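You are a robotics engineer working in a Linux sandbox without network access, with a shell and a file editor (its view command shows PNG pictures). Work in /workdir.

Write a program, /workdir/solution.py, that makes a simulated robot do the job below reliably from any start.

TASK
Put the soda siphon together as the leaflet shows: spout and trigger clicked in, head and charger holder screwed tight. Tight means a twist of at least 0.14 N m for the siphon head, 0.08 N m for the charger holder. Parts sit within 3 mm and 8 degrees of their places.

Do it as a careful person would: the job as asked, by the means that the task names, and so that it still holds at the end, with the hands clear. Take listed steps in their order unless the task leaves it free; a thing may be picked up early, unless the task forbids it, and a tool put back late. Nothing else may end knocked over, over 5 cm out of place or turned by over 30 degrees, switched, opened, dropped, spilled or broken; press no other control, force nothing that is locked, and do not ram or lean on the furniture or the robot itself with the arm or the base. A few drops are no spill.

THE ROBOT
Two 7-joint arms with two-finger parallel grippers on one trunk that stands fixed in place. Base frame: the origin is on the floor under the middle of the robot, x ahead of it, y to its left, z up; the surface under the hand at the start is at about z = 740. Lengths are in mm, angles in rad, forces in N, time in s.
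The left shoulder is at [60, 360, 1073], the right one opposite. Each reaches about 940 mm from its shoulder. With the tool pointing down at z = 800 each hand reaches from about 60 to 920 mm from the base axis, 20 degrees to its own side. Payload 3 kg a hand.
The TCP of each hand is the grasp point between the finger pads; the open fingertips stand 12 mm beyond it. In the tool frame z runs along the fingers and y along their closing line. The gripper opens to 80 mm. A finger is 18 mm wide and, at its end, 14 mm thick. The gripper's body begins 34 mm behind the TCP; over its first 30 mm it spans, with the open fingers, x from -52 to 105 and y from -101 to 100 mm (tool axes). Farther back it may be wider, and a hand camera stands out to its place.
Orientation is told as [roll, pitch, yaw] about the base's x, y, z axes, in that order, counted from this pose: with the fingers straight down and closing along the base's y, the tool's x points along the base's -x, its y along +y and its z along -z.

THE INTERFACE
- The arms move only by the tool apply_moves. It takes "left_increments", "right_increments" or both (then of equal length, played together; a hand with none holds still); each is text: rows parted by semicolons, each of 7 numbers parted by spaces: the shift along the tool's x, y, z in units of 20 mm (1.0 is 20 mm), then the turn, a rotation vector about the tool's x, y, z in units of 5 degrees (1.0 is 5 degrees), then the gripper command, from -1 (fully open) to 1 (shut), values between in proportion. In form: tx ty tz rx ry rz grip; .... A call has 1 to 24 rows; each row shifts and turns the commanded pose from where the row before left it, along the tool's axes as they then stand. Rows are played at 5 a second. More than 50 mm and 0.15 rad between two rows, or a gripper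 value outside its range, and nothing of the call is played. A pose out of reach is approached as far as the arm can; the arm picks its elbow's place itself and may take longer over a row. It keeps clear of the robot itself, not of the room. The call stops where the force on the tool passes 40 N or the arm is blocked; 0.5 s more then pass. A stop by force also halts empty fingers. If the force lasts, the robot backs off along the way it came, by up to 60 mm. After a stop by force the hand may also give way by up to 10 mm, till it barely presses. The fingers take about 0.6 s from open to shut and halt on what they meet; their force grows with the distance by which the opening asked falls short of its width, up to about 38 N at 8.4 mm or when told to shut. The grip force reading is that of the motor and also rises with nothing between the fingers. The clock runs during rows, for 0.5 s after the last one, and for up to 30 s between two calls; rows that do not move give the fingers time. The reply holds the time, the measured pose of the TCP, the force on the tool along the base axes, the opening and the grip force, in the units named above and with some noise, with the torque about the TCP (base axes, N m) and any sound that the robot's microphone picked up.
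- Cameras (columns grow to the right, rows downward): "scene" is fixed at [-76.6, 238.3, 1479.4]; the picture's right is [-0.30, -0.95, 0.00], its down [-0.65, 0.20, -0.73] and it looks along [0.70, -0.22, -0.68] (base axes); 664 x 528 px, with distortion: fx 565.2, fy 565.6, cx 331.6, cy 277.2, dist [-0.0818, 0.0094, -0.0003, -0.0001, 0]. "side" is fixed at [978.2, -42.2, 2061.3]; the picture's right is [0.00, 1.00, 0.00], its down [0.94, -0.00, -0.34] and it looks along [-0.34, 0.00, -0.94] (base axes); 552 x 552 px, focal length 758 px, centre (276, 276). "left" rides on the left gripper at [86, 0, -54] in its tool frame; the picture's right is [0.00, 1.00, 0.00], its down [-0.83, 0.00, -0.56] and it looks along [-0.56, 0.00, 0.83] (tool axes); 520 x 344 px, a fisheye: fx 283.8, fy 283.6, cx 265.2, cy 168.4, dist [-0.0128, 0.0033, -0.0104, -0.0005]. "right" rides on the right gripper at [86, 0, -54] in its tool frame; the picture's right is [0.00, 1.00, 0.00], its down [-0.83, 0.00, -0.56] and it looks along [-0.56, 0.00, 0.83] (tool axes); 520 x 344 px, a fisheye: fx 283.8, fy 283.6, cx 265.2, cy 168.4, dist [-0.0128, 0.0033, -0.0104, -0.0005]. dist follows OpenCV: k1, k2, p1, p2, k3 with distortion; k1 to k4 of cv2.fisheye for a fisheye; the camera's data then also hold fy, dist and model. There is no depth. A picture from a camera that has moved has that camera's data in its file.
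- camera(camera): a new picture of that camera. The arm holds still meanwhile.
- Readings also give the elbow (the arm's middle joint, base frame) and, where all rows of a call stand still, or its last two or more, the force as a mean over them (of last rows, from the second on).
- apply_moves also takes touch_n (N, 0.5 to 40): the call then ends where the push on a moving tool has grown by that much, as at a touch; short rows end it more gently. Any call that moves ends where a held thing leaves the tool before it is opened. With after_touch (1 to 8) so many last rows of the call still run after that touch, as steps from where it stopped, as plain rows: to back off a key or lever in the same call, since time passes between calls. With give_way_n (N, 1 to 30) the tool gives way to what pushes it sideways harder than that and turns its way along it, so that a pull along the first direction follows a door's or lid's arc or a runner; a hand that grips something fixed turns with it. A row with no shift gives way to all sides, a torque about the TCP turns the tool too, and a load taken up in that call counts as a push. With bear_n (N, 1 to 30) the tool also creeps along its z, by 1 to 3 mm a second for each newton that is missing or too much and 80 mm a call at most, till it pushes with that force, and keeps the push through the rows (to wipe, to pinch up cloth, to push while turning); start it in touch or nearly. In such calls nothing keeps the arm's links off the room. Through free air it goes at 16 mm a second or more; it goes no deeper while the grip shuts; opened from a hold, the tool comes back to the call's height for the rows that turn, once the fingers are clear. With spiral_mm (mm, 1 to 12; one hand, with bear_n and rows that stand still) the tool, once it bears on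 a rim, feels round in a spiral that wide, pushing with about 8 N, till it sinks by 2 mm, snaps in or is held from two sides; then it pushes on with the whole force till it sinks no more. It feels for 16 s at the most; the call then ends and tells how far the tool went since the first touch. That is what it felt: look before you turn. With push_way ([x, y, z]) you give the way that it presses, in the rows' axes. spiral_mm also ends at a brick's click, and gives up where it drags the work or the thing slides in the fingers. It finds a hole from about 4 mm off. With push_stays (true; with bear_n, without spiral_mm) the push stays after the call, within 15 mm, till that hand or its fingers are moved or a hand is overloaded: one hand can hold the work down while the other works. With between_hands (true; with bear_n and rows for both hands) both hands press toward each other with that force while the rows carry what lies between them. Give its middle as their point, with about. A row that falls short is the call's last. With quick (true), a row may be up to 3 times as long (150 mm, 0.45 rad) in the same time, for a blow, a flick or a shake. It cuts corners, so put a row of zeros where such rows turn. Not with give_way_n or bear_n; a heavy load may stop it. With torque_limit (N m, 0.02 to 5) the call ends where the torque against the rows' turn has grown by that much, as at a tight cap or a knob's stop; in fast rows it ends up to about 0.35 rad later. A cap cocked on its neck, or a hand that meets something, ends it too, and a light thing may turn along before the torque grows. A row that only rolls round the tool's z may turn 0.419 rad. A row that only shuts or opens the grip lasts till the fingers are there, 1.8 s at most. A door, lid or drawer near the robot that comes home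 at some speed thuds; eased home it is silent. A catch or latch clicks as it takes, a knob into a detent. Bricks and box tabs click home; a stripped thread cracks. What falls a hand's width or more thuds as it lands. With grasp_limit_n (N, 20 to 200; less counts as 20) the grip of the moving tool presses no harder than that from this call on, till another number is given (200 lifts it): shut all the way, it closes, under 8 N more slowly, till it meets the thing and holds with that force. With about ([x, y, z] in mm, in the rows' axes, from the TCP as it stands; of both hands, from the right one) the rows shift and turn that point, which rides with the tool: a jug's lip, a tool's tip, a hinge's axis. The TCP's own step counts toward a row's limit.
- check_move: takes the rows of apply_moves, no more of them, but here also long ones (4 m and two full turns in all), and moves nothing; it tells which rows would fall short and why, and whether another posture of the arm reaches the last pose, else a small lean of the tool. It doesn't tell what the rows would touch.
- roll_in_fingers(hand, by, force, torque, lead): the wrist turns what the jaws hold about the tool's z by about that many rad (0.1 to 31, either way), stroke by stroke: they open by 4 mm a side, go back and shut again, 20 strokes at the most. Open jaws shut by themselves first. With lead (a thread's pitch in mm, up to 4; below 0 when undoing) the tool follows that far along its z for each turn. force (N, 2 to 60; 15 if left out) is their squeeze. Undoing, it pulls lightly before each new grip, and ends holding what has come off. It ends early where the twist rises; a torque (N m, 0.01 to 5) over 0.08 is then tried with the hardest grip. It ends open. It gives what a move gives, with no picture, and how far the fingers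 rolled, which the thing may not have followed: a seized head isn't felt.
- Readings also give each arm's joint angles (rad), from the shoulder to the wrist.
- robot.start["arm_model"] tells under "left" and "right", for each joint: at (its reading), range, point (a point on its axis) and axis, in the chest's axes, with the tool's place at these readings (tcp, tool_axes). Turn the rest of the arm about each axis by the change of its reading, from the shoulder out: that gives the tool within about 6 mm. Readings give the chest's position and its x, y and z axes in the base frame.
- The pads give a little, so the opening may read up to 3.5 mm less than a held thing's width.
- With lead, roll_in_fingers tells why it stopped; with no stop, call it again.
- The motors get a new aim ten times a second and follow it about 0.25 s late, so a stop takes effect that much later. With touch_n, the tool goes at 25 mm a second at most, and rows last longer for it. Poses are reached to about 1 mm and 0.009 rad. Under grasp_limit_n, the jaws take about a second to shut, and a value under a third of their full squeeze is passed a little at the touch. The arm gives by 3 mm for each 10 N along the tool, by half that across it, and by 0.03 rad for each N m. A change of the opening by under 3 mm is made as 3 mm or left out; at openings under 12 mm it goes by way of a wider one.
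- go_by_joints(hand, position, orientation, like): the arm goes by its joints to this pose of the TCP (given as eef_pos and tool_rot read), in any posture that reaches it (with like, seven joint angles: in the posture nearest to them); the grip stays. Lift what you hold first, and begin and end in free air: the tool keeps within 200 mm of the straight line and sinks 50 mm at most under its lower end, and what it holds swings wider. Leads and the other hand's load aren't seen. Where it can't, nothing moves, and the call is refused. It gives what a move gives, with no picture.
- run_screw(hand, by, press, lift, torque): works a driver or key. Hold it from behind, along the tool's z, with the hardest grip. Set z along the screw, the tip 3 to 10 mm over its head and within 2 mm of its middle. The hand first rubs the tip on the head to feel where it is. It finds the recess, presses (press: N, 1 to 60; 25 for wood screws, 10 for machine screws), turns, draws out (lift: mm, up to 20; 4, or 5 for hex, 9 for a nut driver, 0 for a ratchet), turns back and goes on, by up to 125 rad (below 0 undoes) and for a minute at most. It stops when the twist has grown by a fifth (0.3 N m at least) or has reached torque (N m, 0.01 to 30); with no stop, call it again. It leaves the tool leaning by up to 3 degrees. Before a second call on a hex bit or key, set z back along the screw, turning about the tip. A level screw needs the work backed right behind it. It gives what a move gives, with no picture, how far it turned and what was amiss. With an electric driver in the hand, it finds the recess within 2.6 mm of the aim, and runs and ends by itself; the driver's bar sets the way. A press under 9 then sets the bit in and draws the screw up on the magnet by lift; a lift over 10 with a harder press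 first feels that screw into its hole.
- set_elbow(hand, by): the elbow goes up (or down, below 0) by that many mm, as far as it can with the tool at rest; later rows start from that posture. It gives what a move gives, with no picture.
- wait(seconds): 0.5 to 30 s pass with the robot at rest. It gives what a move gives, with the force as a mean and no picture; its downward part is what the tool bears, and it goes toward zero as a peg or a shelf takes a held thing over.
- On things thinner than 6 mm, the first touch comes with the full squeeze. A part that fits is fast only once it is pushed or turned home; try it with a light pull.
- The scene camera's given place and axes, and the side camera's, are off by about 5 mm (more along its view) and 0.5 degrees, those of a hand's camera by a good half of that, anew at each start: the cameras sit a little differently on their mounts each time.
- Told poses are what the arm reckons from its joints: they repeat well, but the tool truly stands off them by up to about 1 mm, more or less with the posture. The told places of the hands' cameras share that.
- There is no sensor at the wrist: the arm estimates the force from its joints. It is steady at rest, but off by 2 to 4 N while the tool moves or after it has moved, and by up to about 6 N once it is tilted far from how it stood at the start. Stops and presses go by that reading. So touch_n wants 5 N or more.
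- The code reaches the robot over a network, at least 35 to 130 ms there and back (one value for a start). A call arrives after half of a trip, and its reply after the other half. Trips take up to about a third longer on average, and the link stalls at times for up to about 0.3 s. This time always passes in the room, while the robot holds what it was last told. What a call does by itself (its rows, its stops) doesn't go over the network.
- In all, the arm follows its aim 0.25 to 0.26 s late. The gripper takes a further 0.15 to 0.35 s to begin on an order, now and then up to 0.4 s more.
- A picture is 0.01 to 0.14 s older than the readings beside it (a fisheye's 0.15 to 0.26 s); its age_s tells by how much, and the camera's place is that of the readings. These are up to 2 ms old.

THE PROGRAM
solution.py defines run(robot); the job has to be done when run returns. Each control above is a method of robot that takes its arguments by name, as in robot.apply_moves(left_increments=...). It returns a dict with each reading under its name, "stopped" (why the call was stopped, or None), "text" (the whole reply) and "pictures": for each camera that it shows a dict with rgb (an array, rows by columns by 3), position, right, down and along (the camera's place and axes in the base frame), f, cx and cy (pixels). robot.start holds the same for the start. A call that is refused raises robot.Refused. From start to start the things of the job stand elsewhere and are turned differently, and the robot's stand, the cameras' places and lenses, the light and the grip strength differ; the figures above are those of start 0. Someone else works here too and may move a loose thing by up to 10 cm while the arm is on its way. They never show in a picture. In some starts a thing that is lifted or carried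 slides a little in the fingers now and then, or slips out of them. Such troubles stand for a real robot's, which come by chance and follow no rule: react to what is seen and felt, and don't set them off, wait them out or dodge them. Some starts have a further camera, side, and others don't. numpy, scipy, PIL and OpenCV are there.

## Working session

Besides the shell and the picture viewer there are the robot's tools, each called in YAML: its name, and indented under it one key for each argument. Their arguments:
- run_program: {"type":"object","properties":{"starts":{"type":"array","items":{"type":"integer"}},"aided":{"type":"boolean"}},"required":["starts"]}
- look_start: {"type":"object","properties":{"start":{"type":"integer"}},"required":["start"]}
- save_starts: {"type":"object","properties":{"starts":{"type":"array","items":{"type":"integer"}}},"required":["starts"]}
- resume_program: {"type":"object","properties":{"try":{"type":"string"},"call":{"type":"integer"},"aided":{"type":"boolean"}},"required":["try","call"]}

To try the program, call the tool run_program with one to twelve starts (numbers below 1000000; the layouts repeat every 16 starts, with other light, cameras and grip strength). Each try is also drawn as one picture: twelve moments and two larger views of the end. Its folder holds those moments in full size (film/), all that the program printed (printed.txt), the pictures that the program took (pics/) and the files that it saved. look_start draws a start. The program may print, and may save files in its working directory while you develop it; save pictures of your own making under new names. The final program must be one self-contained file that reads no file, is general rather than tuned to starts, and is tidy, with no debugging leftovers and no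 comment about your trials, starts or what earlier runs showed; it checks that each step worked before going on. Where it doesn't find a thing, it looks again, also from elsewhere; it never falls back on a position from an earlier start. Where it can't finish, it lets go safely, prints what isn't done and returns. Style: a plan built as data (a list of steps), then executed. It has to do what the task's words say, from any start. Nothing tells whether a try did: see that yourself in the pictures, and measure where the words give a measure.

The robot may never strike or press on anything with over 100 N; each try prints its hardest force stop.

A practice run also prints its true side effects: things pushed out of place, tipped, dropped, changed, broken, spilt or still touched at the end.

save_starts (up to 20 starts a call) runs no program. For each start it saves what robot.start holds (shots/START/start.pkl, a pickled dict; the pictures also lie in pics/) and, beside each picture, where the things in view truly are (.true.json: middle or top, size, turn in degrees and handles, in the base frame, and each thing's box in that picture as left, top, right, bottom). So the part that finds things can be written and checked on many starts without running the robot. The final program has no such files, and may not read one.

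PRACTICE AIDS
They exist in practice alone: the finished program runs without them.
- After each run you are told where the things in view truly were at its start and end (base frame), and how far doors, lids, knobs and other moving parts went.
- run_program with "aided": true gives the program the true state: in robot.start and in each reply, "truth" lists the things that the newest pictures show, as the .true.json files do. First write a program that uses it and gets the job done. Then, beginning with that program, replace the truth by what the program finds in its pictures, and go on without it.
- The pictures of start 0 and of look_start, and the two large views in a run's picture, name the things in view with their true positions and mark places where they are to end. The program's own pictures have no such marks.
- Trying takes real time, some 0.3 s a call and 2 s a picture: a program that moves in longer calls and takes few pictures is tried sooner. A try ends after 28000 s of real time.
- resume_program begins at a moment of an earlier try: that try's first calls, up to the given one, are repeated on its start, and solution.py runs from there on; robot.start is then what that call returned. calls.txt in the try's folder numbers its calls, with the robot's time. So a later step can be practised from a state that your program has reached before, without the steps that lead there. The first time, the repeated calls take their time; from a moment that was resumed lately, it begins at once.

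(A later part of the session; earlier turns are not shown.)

View /workdir/v/fing2.png

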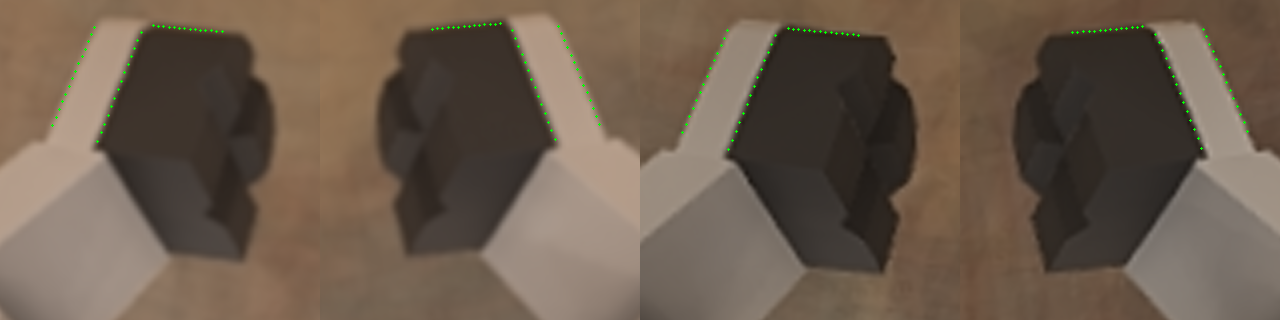

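```bash
cd /workdir && ls -la . src && cat build.py dev.py && cat src/a_geometry.py src/b_shapes.py src/b_things.py
```

```text
.:
total 144
drwxr-xr-x  8 agent agent  4096 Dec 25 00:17 .
drwxr-xr-x 22 root  root   4096 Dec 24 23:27 ..
-rw-r--r--  1 agent agent   312 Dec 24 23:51 build.py
-rw-r--r--  1 agent agent  3538 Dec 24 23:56 cal0.py
-rw-r--r--  1 agent agent   626 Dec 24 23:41 crop.py
-rw-r--r--  1 agent agent  1549 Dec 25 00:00 dev.py
-rw-r--r--  1 agent agent  2148 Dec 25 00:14 dims.py
-rw-r--r--  1 agent agent  1626 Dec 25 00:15 dims2.py
-rw-r--r--  1 agent agent  1706 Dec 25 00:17 fing.py
-rw-r--r--  1 agent agent   878 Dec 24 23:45 grid.py
-rw-r--r--  1 agent agent  2499 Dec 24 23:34 lib0.py
-rw-r--r--  1 agent agent   534 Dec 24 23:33 mont.py
-rw-r--r--  1 agent agent  1243 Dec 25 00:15 par.pkl
drwxr-xr-x  2 agent agent  4096 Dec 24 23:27 pics
-rw-r--r--  1 agent agent  3638 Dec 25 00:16 po.pkl
-rw-r--r--  1 agent agent  1704 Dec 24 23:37 ray.py
drwxr-xr-x 12 agent agent  4096 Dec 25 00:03 runs
-rw-r--r--  1 agent agent  3988 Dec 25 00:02 shapes0.py
drwxr-xr-x 18 agent agent  4096 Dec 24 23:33 shots
-rw-r--r--  1 agent agent 37246 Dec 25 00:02 solution.py
drwxr-xr-x  2 agent agent  4096 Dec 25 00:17 src
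drwxr-xr-x  3 agent agent  4096 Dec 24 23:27 start0
-rw-r--r--  1 agent agent  1653 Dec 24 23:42 t1.py
-rw-r--r--  1 agent agent  1406 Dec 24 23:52 t2.py
-rw-r--r--  1 agent agent  3086 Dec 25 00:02 t3.py
drwxr-xr-x  2 agent agent  4096 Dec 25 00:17 v

src:
total 52
drwxr-xr-x 2 agent agent  4096 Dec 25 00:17 .
drwxr-xr-x 8 agent agent  4096 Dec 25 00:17 ..
-rw-r--r-- 1 agent agent  4873 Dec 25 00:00 a_geometry.py
-rw-r--r-- 1 agent agent  4858 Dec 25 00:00 b_shapes.py
-rw-r--r-- 1 agent agent  2375 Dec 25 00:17 b_things.py
-rw-r--r-- 1 agent agent  6520 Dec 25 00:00 c_arm.py
-rw-r--r-- 1 agent agent  3268 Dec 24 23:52 d_body.py
-rw-r--r-- 1 agent agent 10653 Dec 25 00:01 e_vision.py
import glob,sys
def source(extra=(),only=None):
    fs=sorted(glob.glob('/workdir/src/*.py'))
    if only: fs=[f for f in fs if f.split('/')[-1][0] in only]
    return ''.join(open(f).read() for f in list(fs)+list(extra))
if __name__=='__main__':
    open('/workdir/solution.py','w').write(source(sys.argv[1:]))
import build,pickle,time,sys,glob,json
exec(build.source(only=getattr(sys,'ONLY',None)))
np.set_printoptions(precision=2,suppress=True,linewidth=200)
def mkviews(D):
    off={h:np.mean([d['pic']['position']-(pose(d['tool'][:3,3],axes_zy(d['pic']['along'],d['pic']['down'])@CAMERA_MOUNT[:3,:3].T)@CAMERA_MOUNT)[:3,3] for d in D if d['hand']==h],0) for h in HANDS}
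    V=[]
    for d in D:
        p=d['pic']; T=pose(p['position']-off[d['hand']],axes_zy(p['along'],p['down']))@inverse(CAMERA_MOUNT)
        v=View(p,d['hand'],T,d.get('opening',80)); v.tag=d['tag']; v.truth=d.get('truth'); V.append(v)
    return V
def apply_cal(V,mounts,offs):
    for v in V:
        v.tool=pose(offs[v.hand])@v.tool; v.frame=v.tool@mounts[v.hand]; v.__dict__.pop('free',None)
def draw(view,shape,place,half=60,scale=4,blockers=(),centre=None,text=''):
    pts,px,n,w=view.outline(shape,place,blockers)
    c=view.project(carry(place,shape.middle) if centre is None else centre); x0,y0=np.round(c).astype(int)-half
    im=cv2.warpAffine(view.rgb[:,:,::-1],np.array([[scale,0,-(x0-0.5)*scale-0.5],[0,scale,-(y0-0.5)*scale-0.5]],float),(int(2*half*scale),int(2*half*scale)),flags=cv2.INTER_CUBIC)
    for p in px:
        q=(p-[x0-0.5,y0-0.5])*scale-0.5; cv2.circle(im,(int(round(q[0])),int(round(q[1]))),1,(0,255,0),-1)
    cv2.putText(im,text,(3,13),0,0.45,(0,255,255),1)
    return im
def sheet(ims,out,cols):
    ims=list(ims)
    while len(ims)%cols: ims.append(ims[0]*0)
    cv2.imwrite(out,np.vstack([np.hstack(ims[i:i+cols]) for i in range(0,len(ims),cols)]))
"""Puts the soda siphon together with two arms and their hand cameras."""

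import itertools
from dataclasses import dataclass, field
from functools import cached_property

import cv2
import numpy as np
from scipy import ndimage, sparse
from scipy.optimize import least_squares
from scipy.spatial import cKDTree
from scipy.spatial.transform import Rotation

# ---------------------------------------------------------------- geometry
# A pose is a 4 x 4 matrix; lengths are in mm.

X, Y, Z = np.eye(3)
HANDS = ("left", "right")
OTHER = {"left": "right", "right": "left"}
TOOL_DOWN = np.diag([-1.0, 1.0, -1.0])


class Trouble(Exception):
    """A step did not work; it may be tried again."""


def norm(v):
    return np.linalg.norm(v, axis=-1)


def unit(v):
    v = np.asarray(v, float)
    return v / np.maximum(norm(v), 1e-12)[..., None]


def pose(position=(0, 0, 0), axes=np.eye(3)):
    out = np.eye(4)
    out[:3, :3], out[:3, 3] = axes, position
    return out


def shift(x=0.0, y=0.0, z=0.0):
    return pose((x, y, z))


def turn(axis, degrees):
    return pose(axes=Rotation.from_rotvec(unit(axis) * np.radians(degrees)).as_matrix())


def nudge(six):
    """The pose of a shift and a rotation vector."""
    return pose(six[:3], Rotation.from_rotvec(six[3:]).as_matrix())


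def inverse(frame):
    return pose(-frame[:3, :3].T @ frame[:3, 3], frame[:3, :3].T)


def carry(frame, points):
    return np.asarray(points, float) @ frame[:3, :3].T + frame[:3, 3]


def axes_zy(z, y):
    z = unit(z)
    y = unit(y - z * np.dot(y, z))
    return np.column_stack([np.cross(y, z), y, z])


def heading(degrees):
    return np.array([np.cos(np.radians(degrees)), np.sin(np.radians(degrees)), 0.0])


def bearing(v):
    return np.degrees(np.arctan2(v[1], v[0]))


def angle_between(a, b):
    return np.degrees(np.arccos(np.clip(np.dot(unit(a), unit(b)), -1, 1)))


def rotation_between(a, b):
    """The rotation vector that takes pose a to pose b, in a's axes."""
    return Rotation.from_matrix(a[:3, :3].T @ b[:3, :3]).as_rotvec()


def between(a, b, step, angle):
    """Evenly spaced poses from a (left out) to b."""
    spin, way = rotation_between(a, b), b[:3, 3] - a[:3, 3]
    count = int(max(1, np.ceil(norm(way) / step), np.ceil(norm(spin) / angle)))
    return [pose(a[:3, 3] + way * s, a[:3, :3] @ Rotation.from_rotvec(spin * s).as_matrix())
            for s in np.arange(1, count + 1) / count]


def lattice(low, high, step):
    lines = [np.linspace(a, b, int(np.ceil((b - a) / step)) + 1) for a, b in zip(low, high)]
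    return np.stack(np.meshgrid(*lines, indexing="ij"), -1).reshape(-1, len(lines))


@dataclass
class Solid:
    """A box, or a cylinder along z, about the origin of its frame."""
    frame: np.ndarray
    half: tuple
    round: bool = False

    def distance(self, points):
        local = np.abs((points - self.frame[:3, 3]) @ self.frame[:3, :3])
        if self.round:
            over = np.stack([norm(local[..., :2]) - self.half[0], local[..., 2] - self.half[2]], -1)
        else:
            over = local - self.half
        return norm(np.maximum(over, 0)) + np.minimum(over.max(-1), 0)

    def hides(self, points, eye, shrink=0.5):
        """Whether it stands between each point and the eye."""
        start = (points - self.frame[:3, 3]) @ self.frame[:3, :3]
        way = (eye - points) @ self.frame[:3, :3]
        way = np.where(np.abs(way) < 1e-9, 1e-9, way)
        half = np.maximum(np.array(self.half) - shrink, 0.01)
        a, b = (-half - start) / way, (half - start) / way
        enter, leave = np.minimum(a, b).max(1), np.maximum(a, b).min(1)
        if self.round:
            square = np.sum(way[:, :2] ** 2, 1)
            middle = -np.sum(start[:, :2] * way[:, :2], 1) / square
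            spread = np.sqrt(np.maximum(middle ** 2 - (np.sum(start[:, :2] ** 2, 1) - half[0] ** 2) / square, 0))
            enter, leave = np.maximum(enter, middle - spread), np.minimum(leave, middle + spread)
        return (leave > np.maximum(enter, 0)) & (enter < 1)

    def moved(self, frame):
        return Solid(frame @ self.frame, self.half, self.round)

    def balls(self, radius):
        """Balls (x, y, z, r) that fill it."""
        radius = min(radius, *self.half)
        inner = np.array(self.half) - radius
        points = lattice(-inner, inner, radius * 1.3)
        if self.round:
            points[:, :2] *= (inner[0] / np.maximum(norm(points[:, :2]), max(inner[0], 1e-9)))[:, None]
        return np.column_stack([carry(self.frame, points), np.full(len(points), radius)])


def box(low, high, frame=np.eye(4)):
    low, high = np.array(low, float), np.array(high, float)
    return Solid(frame @ pose((low + high) / 2), tuple((high - low) / 2))


def cylinder(radius, bottom, top, frame=np.eye(4)):
    return Solid(frame @ shift(z=(bottom + top) / 2), (radius, radius, (top - bottom) / 2), True)


# ---------------------------------------------------------------- shapes and the edges that they show

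def spaced(length, spacing):
    count = max(1, int(round(length / spacing)))
    return (np.arange(count) + 0.5) / count


class Shape:
    """A rigid body of blocks and turned pieces."""

    def __init__(self, spacing=2.0):
        self.spacing = spacing
        self.hull = []
        self.core = []
        self.creases = np.zeros((0, 4, 3))
        self.flanks = np.zeros((0, 9))

    def crease(self, frame, points, *directions):
        """Adds edge points, with the edge's direction and the normals of the faces on both sides."""
        rows = [carry(frame, points)] + [np.broadcast_to(d, np.shape(points)) @ frame[:3, :3].T for d in directions]
        self.creases = np.concatenate([self.creases, np.stack(rows, 1)])

    def block(self, low, high, frame=np.eye(4), solid=True):
        corners, axes = np.array([low, high], float), np.eye(3)
        for along, i, j in itertools.product(range(3), (0, 1), (0, 1)):
            length = high[along] - low[along]
            u, v = (along + 1) % 3, (along + 2) % 3
            if length > 0 and all(k or high[w] > low[w] for k, w in ((i, u), (j, v))):
                points = (np.outer(low[along] + length * spaced(length, self.spacing), axes[along])
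                          + corners[i, u] * axes[u] + corners[j, v] * axes[v])
                faces = (axes[u] * (2 * i - 1), axes[v] * (2 * j - 1)) if solid else (Z, Z)
                self.crease(frame, points, axes[along], *faces)
        if solid:
            self.hull.append(box(low, high, frame))
            self.core.append(self.hull[-1])
        return self

    def slot(self, middle, size):
        """The rim of a square hole in a top face."""
        half = np.array([size[0], size[1], 0]) / 2
        return self.block(middle - half, middle + half, solid=False)

    def ring(self, radius, z, frame=np.eye(4), faces=((0, 1), (0, 1))):
        angles = 2 * np.pi * spaced(2 * np.pi * radius, self.spacing)
        out = np.column_stack([np.cos(angles), np.sin(angles), 0 * angles])
        self.crease(frame, radius * out + z * Z, np.cross(Z, out), *[r * out + up * Z for r, up in faces])
        return self

    def turned(self, profile, frame=np.eye(4)):
        """A piece turned about z; its profile (radius, z) runs round the outside from bottom to top."""
        profile = np.array(profile, float)
        normals = unit(np.diff(profile, axis=0)[:, ::-1] * [1, -1])
        for corner, before, after in zip(profile[1:], normals, normals[1:]):
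            self.ring(*corner, frame, (before, after))
        for a, b, normal in zip(profile, profile[1:], normals):
            if b[1] > a[1]:
                self.hull.append(cylinder(max(a[0], b[0]), a[1], b[1], frame))
                self.core.append(cylinder(min(a[0], b[0]), a[1], b[1], frame))
                rows = [np.r_[carry(frame, z * Z), frame[:3, 2], r, normal]
                        for r, z in a + np.outer(spaced(norm(b - a), self.spacing), b - a)]
                self.flanks = np.vstack([self.flanks, rows])
        return self

    def edges(self, eye):
        """The edges seen from a point in the shape's frame: points, directions, and which are outlines."""
        points, along, one, other = self.creases.transpose(1, 0, 2)
        sight = unit(eye - points)
        facing = np.stack([np.sum(one * sight, 1), np.sum(other * sight, 1)])
        agree = np.sum(one * other, 1)
        outline = (facing.max(0) > 0) & (facing.min(0) <= 0)
        seen = outline | ((facing.min(0) > 0.15) & ((agree < 0.8) | (agree > 0.9999)))
        found = [(points[seen], along[seen], outline[seen])]
        centre, axis, (radius, out, up) = self.flanks[:, :3], self.flanks[:, 3:6], self.flanks[:, 6:].T
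        height = np.sum((eye - centre) * axis, 1)
        flat = eye - centre - height[:, None] * axis
        cosine = (radius - up * height / out) / np.maximum(norm(flat), 1e-6)
        seen = np.abs(cosine) < 0.98
        for side in (-1, 1):
            sine = side * np.sqrt(np.maximum(1 - cosine ** 2, 0))
            spoke = cosine[:, None] * unit(flat) + sine[:, None] * np.cross(axis, unit(flat))
            found.append(((centre + radius[:, None] * spoke)[seen], (out[:, None] * axis - up[:, None] * spoke)[seen],
                          seen[seen]))
        points, along, outline = (np.concatenate(column) for column in zip(*found))
        seen = np.ones(len(points), bool)
        for solid in self.core:
            seen &= ~solid.hides(points, eye)
        return points[seen], along[seen], outline[seen]

    @cached_property
    def balls(self):
        return np.vstack([solid.balls(8) for solid in self.hull])

    @cached_property
    def middle(self):
        return (self.creases[:, 0].min(0) + self.creases[:, 0].max(0)) / 2


# ---------------------------------------------------------------- the things of the job
# Each shape has z up as it sits in the finished siphon; spout and trigger point along their y.

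NECK_TOP = 180.0
WING_TOP = 42.0
BOSS_TOP = 56.0
TENON = 12.0
PLATE_TOP = 8.0
SOCKETS = {"spout": shift(0, 33, WING_TOP), "trigger": shift(0, -35, WING_TOP) @ turn(Z, 180)}
TUBE_HOLE = shift(55, 45, PLATE_TOP)
SPOUT_PIPE = shift(0, 7, 11) @ turn(X, -90)
SPOUT_END = SPOUT_PIPE @ shift(z=24.5) @ turn(X, -47)
LEVER = shift(0, 7, 13.3) @ turn(X, 15)
DOME = [(8.9 * np.cos(a), 56.3 + 8.7 * np.sin(a)) for a in np.radians([0, 18, 36, 54, 72])]

SHAPES = {
    "bottle": Shape(3).turned([(0, 0), (44.7, 0), (44.7, 125.4), (38, 144), (29.1, 154.8), (19.6, 164.2),
                               (19.6, NECK_TOP), (15.7, NECK_TOP), (15.7, 168)]),
    "block": (Shape(4).block((-80, -70, 0), (80, 70, PLATE_TOP)).block((-80, 20, PLATE_TOP), (80, 70, 40))
              .block((-46, -56, PLATE_TOP), (-24, -34, 22)).block((25, -58, PLATE_TOP), (45, -32, 22))
              .ring(10.5, 40, shift(0, 45)).ring(9.4, 40, shift(-55, 45))),
    "sleeve": Shape(1.5).turned([(0, 0), (9.9, 0), (9.9, 60), (15, 60), (15, 63), (6.3, 63), (6.3, 50)]),
    "seal": Shape(1.5).turned([(0, 0), (14.9, 0), (14.9, 9), (5.8, 9), (5.8, 0)]),
    "tube": Shape(2).turned([(0, 0), (4.5, 0), (4.5, 168.5), (8.9, 168.5), (8.9, 182), (0, 182)]),
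    "head": (Shape(1.5).turned([(0, 0), (24.4, 0), (24.9, 40), (10.7, 42.5), (10.7, BOSS_TOP), (6.4, BOSS_TOP),
                                (4.7, 54)])
             .block((-8.2, 24.5, 22.4), (8.2, 41.2, WING_TOP)).slot(SOCKETS["spout"][:3, 3], (8.7, 8.7))
             .block((-6.7, -45.2, 22.4), (6.7, -24.5, WING_TOP)).slot(SOCKETS["trigger"][:3, 3], (5.6, 12.7))),
    "spout": (Shape(1.2).block((-6.6, -6.6, 0), (6.6, 6.6, 16.6)).block((-3.8, -3.8, -11.8), (3.8, 3.8, 0))
              .turned([(3.5, 0), (3.5, 24.5)], SPOUT_PIPE).turned([(3.5, 0), (3.5, 16), (0, 16)], SPOUT_END)),
    "trigger": (Shape(1.2).block((-6.5, -7.3, 0), (6.5, 7.3, 16.9)).block((-2.4, -5.8, -TENON), (2.4, 5.8, 0))
                .block((-7.2, 0, -2.3), (7.2, 39.1, 2.3), LEVER)),
    "charger": Shape(1.5).turned([(0, 0), (4.2, 0), (4.2, 10.2), (8.9, 20.2)] + DOME + [(0, 65)]),
    "holder": Shape(2).turned([(11.3, 10), (11.3, 0), (14.8, 0), (14.8, 70.3), (11.3, 75), (0, 75)]),
}
```

```bash
cd /workdir && cat src/c_arm.py src/d_body.py src/e_vision.py
```

```text
# ---------------------------------------------------------------- the arms' shape and reach

FINGERTIP = 12.0
HAND_BODY = [box((-22, -103, -116), (22, 103, -35)), box((-53, -19, -92), (-20, 19, -50)),
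             box((68, -17, -90), (108, 17, -50)), box((20, -12, -108), (75, 12, -70)),
             cylinder(34, -120, -92)]
HAND_BALLS = np.vstack([solid.balls(11) for solid in HAND_BODY])
FINGER = [box((-9, 0, -9), (9, 14, FINGERTIP)), box((-10, 6, -22), (10, 21, -9)), box((-11, 12, -37), (11, 27, -20))]
FINGER_BALLS = np.vstack([solid.balls(radius) for solid, radius in zip(FINGER, (2.5, 4, 5))])


def finger_solids(opening):
    return [solid.moved(turn(Z, side) @ shift(y=opening / 2)) for side in (0, 180) for solid in FINGER]


def finger_balls(opening):
    one = FINGER_BALLS + [0, opening / 2, 0, 0]
    return np.vstack([one, one * [1, -1, 1, 1]])


def carry_balls(frames, balls):
    """Balls riding on each of several frames."""
    frames = np.asarray(frames)
    centres = balls[:, :3] @ frames[:, :3, :3].transpose(0, 2, 1) + frames[:, None, :3, 3]
    return np.concatenate([centres, np.broadcast_to(balls[:, 3:], centres.shape[:2] + (1,))], -1)


class Arm:
    """Kinematics of one arm, for many postures at once."""

    def __init__(self, model, chest):
        self.at = np.array(model["at"])
        self.low, self.high = np.array(model["range"]).T
        self.points = carry(chest, model["point"])
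        self.axes = unit(np.array(model["axis"]) @ chest[:3, :3].T)
        tool_axes = np.array(model["tool_axes"]).T
        self.tool = chest @ pose(model["tcp"], axes_zy(tool_axes[:, 2], tool_axes[:, 1]))
        self.shoulder = self.points[0]
        self.cross = np.array([np.cross(axis, np.eye(3)).T for axis in self.axes])
        self.link_balls = self.shape()

    def shape(self):
        """Balls round the links, by the joint that carries them."""
        def rod(a, b, radius):
            count = int(norm(b - a) // 45) + 2
            return np.column_stack([np.linspace(a, b, count), np.full(count, radius)])

        point, axis = self.points, self.axes
        forearm = axis[4] * np.sign(np.dot(axis[4], point[4] - point[3]))
        wrist, back = point[4], -self.tool[:3, 2]
        flange = self.tool[:3, 3] + 160 * back
        knob = carry(self.tool, [(x, y, -142) for x in (-42, 42) for y in (-42, 42)])
        return {2: np.vstack([rod(point[1], point[2], 68),
                              rod(point[3] - 55 * axis[3], point[3] + 55 * axis[3], 64)]),
                4: np.vstack([rod(wrist - 384 * forearm, wrist - 60 * forearm, 60)]
                             + [rod(wrist + s * 80 * axis[5] - 170 * forearm, wrist + s * 80 * axis[5], 48)
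                                for s in (-1, 1)]),
                5: np.vstack([rod(wrist, flange + 47 * back, 56), rod(flange, flange + 90 * back, 48)]),
                6: np.column_stack([knob, np.full(4, 30)])}

    def chain(self, joints):
        """How each link has moved from the model's posture."""
        moved, links = np.tile(np.eye(4), (len(joints), 1, 1)), []
        for angle, cross, point in zip((joints - self.at).T, self.cross, self.points):
            step = np.tile(np.eye(4), (len(joints), 1, 1))
            step[:, :3, :3] += np.sin(angle)[:, None, None] * cross + (1 - np.cos(angle))[:, None, None] * (cross @ cross)
            step[:, :3, 3] = point - step[:, :3, :3] @ point
            moved = moved @ step
            links.append(moved)
        return links

    def tools(self, joints):
        return self.chain(np.atleast_2d(joints))[-1] @ self.tool

    def balls(self, joints):
        links = self.chain(np.atleast_2d(joints))
        return np.concatenate([carry_balls(links[j], balls) for j, balls in self.link_balls.items()], 1)

    def margin(self, joints):
        """How far the postures are from the joints' ends and from a stretched elbow, in rad."""
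        room = np.minimum(joints - self.low, self.high - joints)
        room[..., 3] = np.minimum(room[..., 3], joints[..., 3] - 0.52)
        return room.min(-1)

    def elbow_up(self, targets):
        """A rough posture for each target, with the elbow up."""
        joints = np.tile([0.0, 0.3, 0.0, 1.6, 0.0, 1.3, 0.0], (len(targets), 1))
        way = targets[:, :3, 3] - 207 * targets[:, :3, 2] - self.shoulder
        joints[:, 0] = np.arctan2(way[:, 1], way[:, 0]) * np.sign(self.axes[0, 2])
        links = self.chain(joints)
        have = links[6] @ self.tool
        roll = np.arctan2(np.sum(targets[:, :3, 0] * have[:, :3, 1], -1), np.sum(targets[:, :3, 0] * have[:, :3, 0], -1))
        middle = (self.low[6] + self.high[6]) / 2
        roll *= np.sign(np.dot(self.axes[6], self.tool[:3, 2]))
        joints[:, 6] = (roll - middle + np.pi) % (2 * np.pi) - np.pi + middle
        return np.clip(joints, self.low + 0.05, self.high - 0.05)

    def solve(self, targets, seeds=None, rounds=40):
        """Postures for the targets, and which of them are reached."""
        targets = np.asarray(targets)
        joints = self.elbow_up(targets) if seeds is None else np.array(np.broadcast_to(seeds, (len(targets), 7)))
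        low, high = self.low + 0.03, self.high - 0.03
        low[3] = 0.5
        for index in range(rounds + 1):
            links = np.stack(self.chain(joints), 1)
            have = links[:, 6] @ self.tool
            spin = Rotation.from_matrix(targets[:, :3, :3] @ have[:, :3, :3].transpose(0, 2, 1)).as_rotvec()
            error = np.hstack([(targets[:, :3, 3] - have[:, :3, 3]) / 300, spin])
            if index == rounds or (index > 5 and np.abs(error).max() < 1e-4):
                break
            axes = np.einsum("njab,jb->nja", links[:, :, :3, :3], self.axes)
            points = np.einsum("njab,jb->nja", links[:, :, :3, :3], self.points) + links[:, :, :3, 3]
            jacobian = np.concatenate([np.cross(axes, have[:, None, :3, 3] - points) / 300, axes], 2)
            solver = jacobian @ np.linalg.inv(jacobian.transpose(0, 2, 1) @ jacobian + 2e-3 * np.eye(6))
            wish = np.maximum(low + 0.3 - joints, 0) - np.maximum(joints - high + 0.3, 0)
            wish[:, 2] -= 0.3 * joints[:, 2]
            wish *= seeds is None and index < rounds - 12
            step = wish + np.einsum("njk,nk->nj", solver, error - np.einsum("njk,nj->nk", jacobian, wish))
            joints = np.clip(joints + step / np.maximum(1, np.abs(step).max(1, keepdims=True) / 0.35), low, high)
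        return joints, (norm(error[:, :3]) < 1 / 300) & (norm(error[:, 3:]) < 0.005)


# ---------------------------------------------------------------- the robot's controls

CAMERA_MOUNT = pose((86.3, 0, -54.3), np.column_stack([Y, unit((-0.827, 0, -0.562)), unit((-0.562, 0, 0.827))]))
WIDEST = 80.0
MOST_ROWS = 24


def camera_at(position, target, down):
    """The tool's pose that puts its camera at a position, looking at a target."""
    along = unit(np.subtract(target, position))
    return pose(position, axes_zy(along, down)) @ inverse(CAMERA_MOUNT)


class Body:
    """The robot's controls in terms of poses, with its newest readings."""

    def __init__(self, robot):
        self.robot = robot
        self.readings = dict(robot.start)
        chest = pose(robot.start["chest position"], np.array(robot.start["chest axes"]).T)
        self.arms = {hand: Arm(robot.start["arm_model"][hand], chest) for hand in HANDS}
        self.asked = {hand: WIDEST for hand in HANDS}

    def call(self, control, **arguments):
        try:
            reply = getattr(self.robot, control)(**arguments)
        except self.robot.Refused as refusal:
            raise Trouble(f"{control} was refused: {refusal}") from refusal
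        self.readings.update(reply)
        return reply

    def tool(self, hand):
        axes = Rotation.from_euler("xyz", self.readings[f"{hand}_tool_rot"]).as_matrix()
        return pose(self.readings[f"{hand}_eef_pos"], axes @ TOOL_DOWN)

    def joints(self, hand):
        return np.array(self.readings[f"{hand}_joint angles"], float)

    def opening(self, hand):
        return self.readings[f"{hand}_opening"]

    def force(self, hand):
        return np.array(self.readings[f"{hand}_ft_force"], float)

    def play(self, hand, steps, **options):
        """Plays steps (poses, each in the frame of the one before); tells why they stopped."""
        grip = 1 - 2 * self.asked[hand] / WIDEST
        rows = [np.r_[step[:3, 3] / 20, np.degrees(rotation_between(np.eye(4), step)) / 5, grip] for step in steps]
        for first in range(0, len(rows), MOST_ROWS):
            text = "; ".join(" ".join(f"{value:.4f}" for value in row) for row in rows[first:first + MOST_ROWS])
            stopped = self.call("apply_moves", **{f"{hand}_increments": text}, **options)["stopped"]
            if stopped:
                return stopped
        return None

    def follow(self, hand, targets, step=40.0, angle=0.14, **options):
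        """Goes in straight lines through the targets."""
        path = [self.tool(hand)]
        for target in targets:
            path += between(path[-1], target, step, angle)
        return self.play(hand, [inverse(a) @ b for a, b in zip(path, path[1:])], **options)

    def rest(self, hand, rows=1, **options):
        return self.play(hand, [np.eye(4)] * rows, **options)

    def jaws(self, hand, opening, **options):
        self.asked[hand] = float(np.clip(opening, 0, WIDEST))
        return self.rest(hand, **options)

    def swing(self, hand, target, joints):
        """Goes to the target by the joints."""
        angles = Rotation.from_matrix(target[:3, :3] @ TOOL_DOWN).as_euler("xyz")
        return self.call("go_by_joints", hand=hand, position=target[:3, 3].tolist(),
                         orientation=angles.tolist(), like=np.asarray(joints).tolist())["stopped"]


# ---------------------------------------------------------------- pictures

def sample(image, pixels):
    pixels = np.asarray(pixels, np.float32)
    flat = pixels.reshape(-1, 2)
    width = 1024
    padded = np.pad(flat, ((0, -len(flat) % width + width), (0, 0))).reshape(-1, width, 2)
    values = cv2.remap(image, padded, None, cv2.INTER_LINEAR, borderMode=cv2.BORDER_REPLICATE)
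    return values.reshape(-1, *image.shape[2:])[:len(flat)].reshape(pixels.shape[:-1] + image.shape[2:])


class View:
    """One picture of a hand's fisheye camera."""

    def __init__(self, picture, hand, tool, opening):
        self.hand, self.tool, self.opening = hand, tool, opening
        self.rgb = picture["rgb"]
        self.focal = np.array([picture["f"], picture.get("fy", picture["f"])])
        self.centre = np.array([picture["cx"], picture["cy"]])
        self.lens = np.r_[np.asarray(picture["dist"])[::-1], 1.0]
        self.frame = tool @ CAMERA_MOUNT

    @property
    def eye(self):
        return self.frame[:3, 3]

    def project(self, points):
        local = (points - self.eye) @ self.frame[:3, :3]
        angle = np.minimum(np.arctan2(norm(local[..., :2]), local[..., 2]), 1.3)
        return self.centre + self.focal * unit(local[..., :2]) * (angle * np.polyval(self.lens, angle ** 2))[..., None]

    def rays(self, pixels):
        """Directions in the camera's own axes."""
        flat = (pixels - self.centre) / self.focal
        angle = bent = norm(flat)
        for _ in range(8):
            angle = bent / np.polyval(self.lens, angle ** 2)
        return np.concatenate([unit(flat) * np.sin(angle)[..., None], np.cos(angle)[..., None]], -1)

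    @cached_property
    def smooth(self):
        return cv2.GaussianBlur(self.rgb.astype(np.float32), (0, 0), 0.6)

    @cached_property
    def free(self):
        """Where the picture shows something other than the hand itself."""
        height, width = self.rgb.shape[:2]
        pixels = np.dstack(np.meshgrid(np.arange(width), np.arange(height)))
        mask = (norm((pixels - self.centre) / self.focal) < 1.02).astype(np.uint8)
        mask[:3] = mask[-3:] = mask[:, :3] = mask[:, -3:] = 0
        for solid in finger_solids(self.opening) + HAND_BODY[:1]:
            corners = carry(self.tool @ solid.frame, lattice(-np.array(solid.half), solid.half, 8))
            cv2.fillConvexPoly(mask, cv2.convexHull(np.round(self.project(corners)).astype(np.int32)), 0)
        return cv2.erode(mask, np.ones((5, 5), np.uint8)).astype(np.float32)

    def shows(self, points):
        return sample(self.free, self.project(points)) > 0.99

    def outline(self, shape, place, blockers=()):
        """The shape's edges in this picture: points in the shape's frame, pixels, normals, weights."""
        points, along, outer = shape.edges(carry(inverse(place), self.eye))
        world = carry(place, points)
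        pixels = self.project(world)
        run = self.project(carry(place, points + 0.1 * along)) - pixels
        scale = norm(run) * 10 * norm(world - self.eye) / self.focal[0]
        seen = (sample(self.free, pixels) > 0.99) & (scale > 0.25)
        for solid in blockers:
            seen &= ~solid.hides(world, self.eye)
        weights = np.minimum(scale, 1) * np.where(outer, 1.0, 0.6)
        return points[seen], pixels[seen], unit(run[seen, ::-1] * [1, -1]), weights[seen]

    def contrast(self, pixels, normals, offsets):
        """How sharply the colour changes across each edge, at offsets along its normal, from 0 to 1."""
        lines = pixels[:, None] + normals[:, None] * offsets[:, None]
        side = np.stack([normals[:, 1], -normals[:, 0]], 1)[:, None]
        ahead, behind = (sum(sample(self.smooth, lines + 0.7 * way * normals[:, None] + k * side) for k in (-1, 1)) / 2
                         for way in (1, -1))
        return norm(ahead - behind) / (norm(ahead + behind) / 2 + 60)


# ---------------------------------------------------------------- fitting a shape to pictures

@dataclass
class Fit:
    place: np.ndarray
    score: float
    seen: float = 0.0


def nearest_edges(view, pixels, normals, reach):
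    """For each edge point, the offset to the best edge close by, and how good that edge is."""
    offsets = np.arange(-np.ceil(2 * reach) - 1, np.ceil(2 * reach) + 1.1, 0.5)
    strength = view.contrast(pixels, normals, offsets)
    before, middle, after = strength[:, :-2], strength[:, 1:-1], strength[:, 2:]
    peaks = offsets[1:-1] + 0.25 * (after - before) / np.maximum(2 * middle - before - after, 1e-9)
    merit = np.where((middle >= before) & (middle > after), middle ** 2 / (middle ** 2 + 0.06 ** 2), 0)
    peaks = np.where(merit > 0, peaks, 0)
    best = (merit * middle ** 0.3 * np.exp(-0.5 * (peaks / reach) ** 2)).argmax(1)
    rows = np.arange(len(best))
    return peaks[rows, best], merit[rows, best]


def fit(shape, start, views, spread, reach=4.0, blockers=(), pivot=None):
    """Moves a shape until its edges lie on those of the pictures.

    spread says how far it may shift (mm) and turn (degrees), along the base's axes or those of pivot.
    """
    pivot = pose(carry(start, shape.middle)) if pivot is None else pivot
    scale = np.array(spread, float) * np.r_[np.ones(3), np.radians(np.ones(3))]
    rest = inverse(pivot) @ start

    def placed(amounts):
        return pivot @ nudge(amounts * scale) @ rest

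    amounts, score, total = np.zeros(6), 0.0, 0.0
    for width in np.r_[np.geomspace(max(reach, 1.0), 1.0, 5), 1.0, 1.0]:
        place = placed(amounts)
        tried = np.array([placed(amounts + 0.01 * axis) for axis in np.eye(6)])
        rows = []
        for view in views:
            points, pixels, normals, weights = view.outline(shape, place, blockers)
            if len(points) > 5:
                moved = view.project(points @ tried[:, :3, :3].transpose(0, 2, 1) + tried[:, None, :3, 3])
                slopes = np.sum((moved - pixels) * normals, -1).T / 0.01
                rows.append((slopes, *nearest_edges(view, pixels, normals, width), weights))
        if not rows:
            return Fit(start, 0.0)
        slopes, offsets, merit, weights = (np.concatenate(column) for column in zip(*rows))
        total = weights.sum()
        score = float(np.sum(weights * merit * np.exp(-0.5 * offsets ** 2)) / total)
        step = np.zeros(6)
        for _ in range(4):
            trust = weights * merit / (1 + ((offsets - slopes @ step) / (0.8 * width)) ** 2) ** 2 / width ** 2
            step = np.linalg.solve((slopes.T * trust) @ slopes + np.eye(6), (slopes.T * trust) @ offsets - amounts)
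        amounts = amounts + step
    return Fit(placed(amounts), score, total * shape.spacing)


# ---------------------------------------------------------------- calibration of the hand cameras

def match_views(views):
    """Pairs of rays that show the same spot: the two views' numbers, the two rays and their accuracy."""
    finder = cv2.SIFT_create(nfeatures=900, contrastThreshold=0.02)
    found = []
    for view in views:
        spots, marks = finder.detectAndCompute(cv2.cvtColor(view.rgb, cv2.COLOR_RGB2GRAY), view.free.astype(np.uint8))
        if len(spots) < 8:
            found.append(None)
            continue
        found.append((view.rays(np.array([spot.pt for spot in spots]) - 0.25),
                      np.sqrt(marks / marks.sum(1, keepdims=True)), np.array([spot.size for spot in spots])))
    pairs = []
    for i, j in itertools.combinations([k for k, item in enumerate(found) if item], 2):
        base = views[j].eye - views[i].eye
        if not 40 < norm(base) < 450:
            continue
        (rays_i, marks_i, size_i), (rays_j, marks_j, size_j) = found[i], found[j]
        planes = unit(np.cross(base, rays_i @ views[i].frame[:3, :3].T))
        alike = np.where(np.abs(planes @ views[j].frame[:3, :3] @ rays_j.T) < 0.08, marks_i @ marks_j.T, 0)
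        best = alike.argmax(1)
        second, first = np.sqrt(np.maximum(2 - 2 * np.sort(alike, 1)[:, -2:], 0)).T
        keep = np.flatnonzero((first < 0.75 * second) & (first < 0.49) & (alike.argmax(0)[best] == np.arange(len(best))))
        accuracy = (0.25 + 0.02 * (size_i[keep] + size_j[best[keep]])) / views[i].focal[0]
        pairs.append((np.full(len(keep), i), np.full(len(keep), j), rays_i[keep], rays_j[best[keep]], accuracy))
    if not pairs:
        raise Trouble("the pictures have nothing in common")
    return [np.concatenate(column) for column in zip(*pairs)]


def calibrate(views):
    """Finds how each camera sits on its hand and how far the two arms' readings disagree.

    Also gives the spots in space that the pictures agree on.
    """
    first, second, rays_a, rays_b, accuracy = match_views(views)
    side = np.array([HANDS.index(view.hand) for view in views])
    told = np.array([view.tool @ CAMERA_MOUNT for view in views])
    mount_spread = np.array([4, 4, 4, 0.008, 0.008, 0.008])
    view_spread = np.array([0.15, 0.15, 0.15, 0.0003, 0.0003, 0.0003])

    def mounts(values):
        return np.array([nudge(six * mount_spread) for six in values[:12].reshape(2, 6)])

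    def sight_lines(values):
        frames, own = told @ mounts(values)[side], values[15:].reshape(-1, 6) * view_spread
        eyes = frames[:, :3, 3] + np.outer(side - 0.5, values[12:15]) + own[:, :3]
        axes = Rotation.from_rotvec(own[:, 3:]).as_matrix() @ frames[:, :3, :3]
        return (eyes[first], np.einsum("nab,nb->na", axes[first], rays_a),
                eyes[second], np.einsum("nab,nb->na", axes[second], rays_b))

    def misses(values):
        eye_a, a, eye_b, b = sight_lines(values)
        base = unit(eye_b - eye_a)
        across_a, across_b = np.cross(base, a), np.cross(base, b)
        return np.sum(across_a * b, 1) / np.hypot(norm(across_a), norm(across_b)) / accuracy

    values = np.zeros(15 + 6 * len(views))
    for index, width in enumerate((20, 8, 4, 2, 1.5, 1.5, 1.5, 1.5)):
        miss = misses(values)
        if index in (0, 3):
            slopes = np.column_stack([(misses(values + 1e-3 * axis) - miss) / 1e-3 for axis in np.eye(len(values))])
        weighted = slopes.T / (1 + (miss / width) ** 2) ** 2 / 3
        values -= np.linalg.solve(weighted @ slopes + np.eye(len(values)), weighted @ miss + values)
    eye_a, a, eye_b, b = sight_lines(values)
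    normal = np.cross(a, b)
    depth = np.sum(np.cross(eye_b - eye_a, b) * normal, 1) / np.maximum(norm(normal) ** 2, 1e-9)
    good = (np.abs(misses(values)) < 2) & (norm(normal) > 0.2) & (depth > 80)
    return (dict(zip(HANDS, CAMERA_MOUNT @ mounts(values))), dict(zip(HANDS, np.outer((-0.5, 0.5), values[12:15]))),
            (eye_a + depth[:, None] * a)[good])
```

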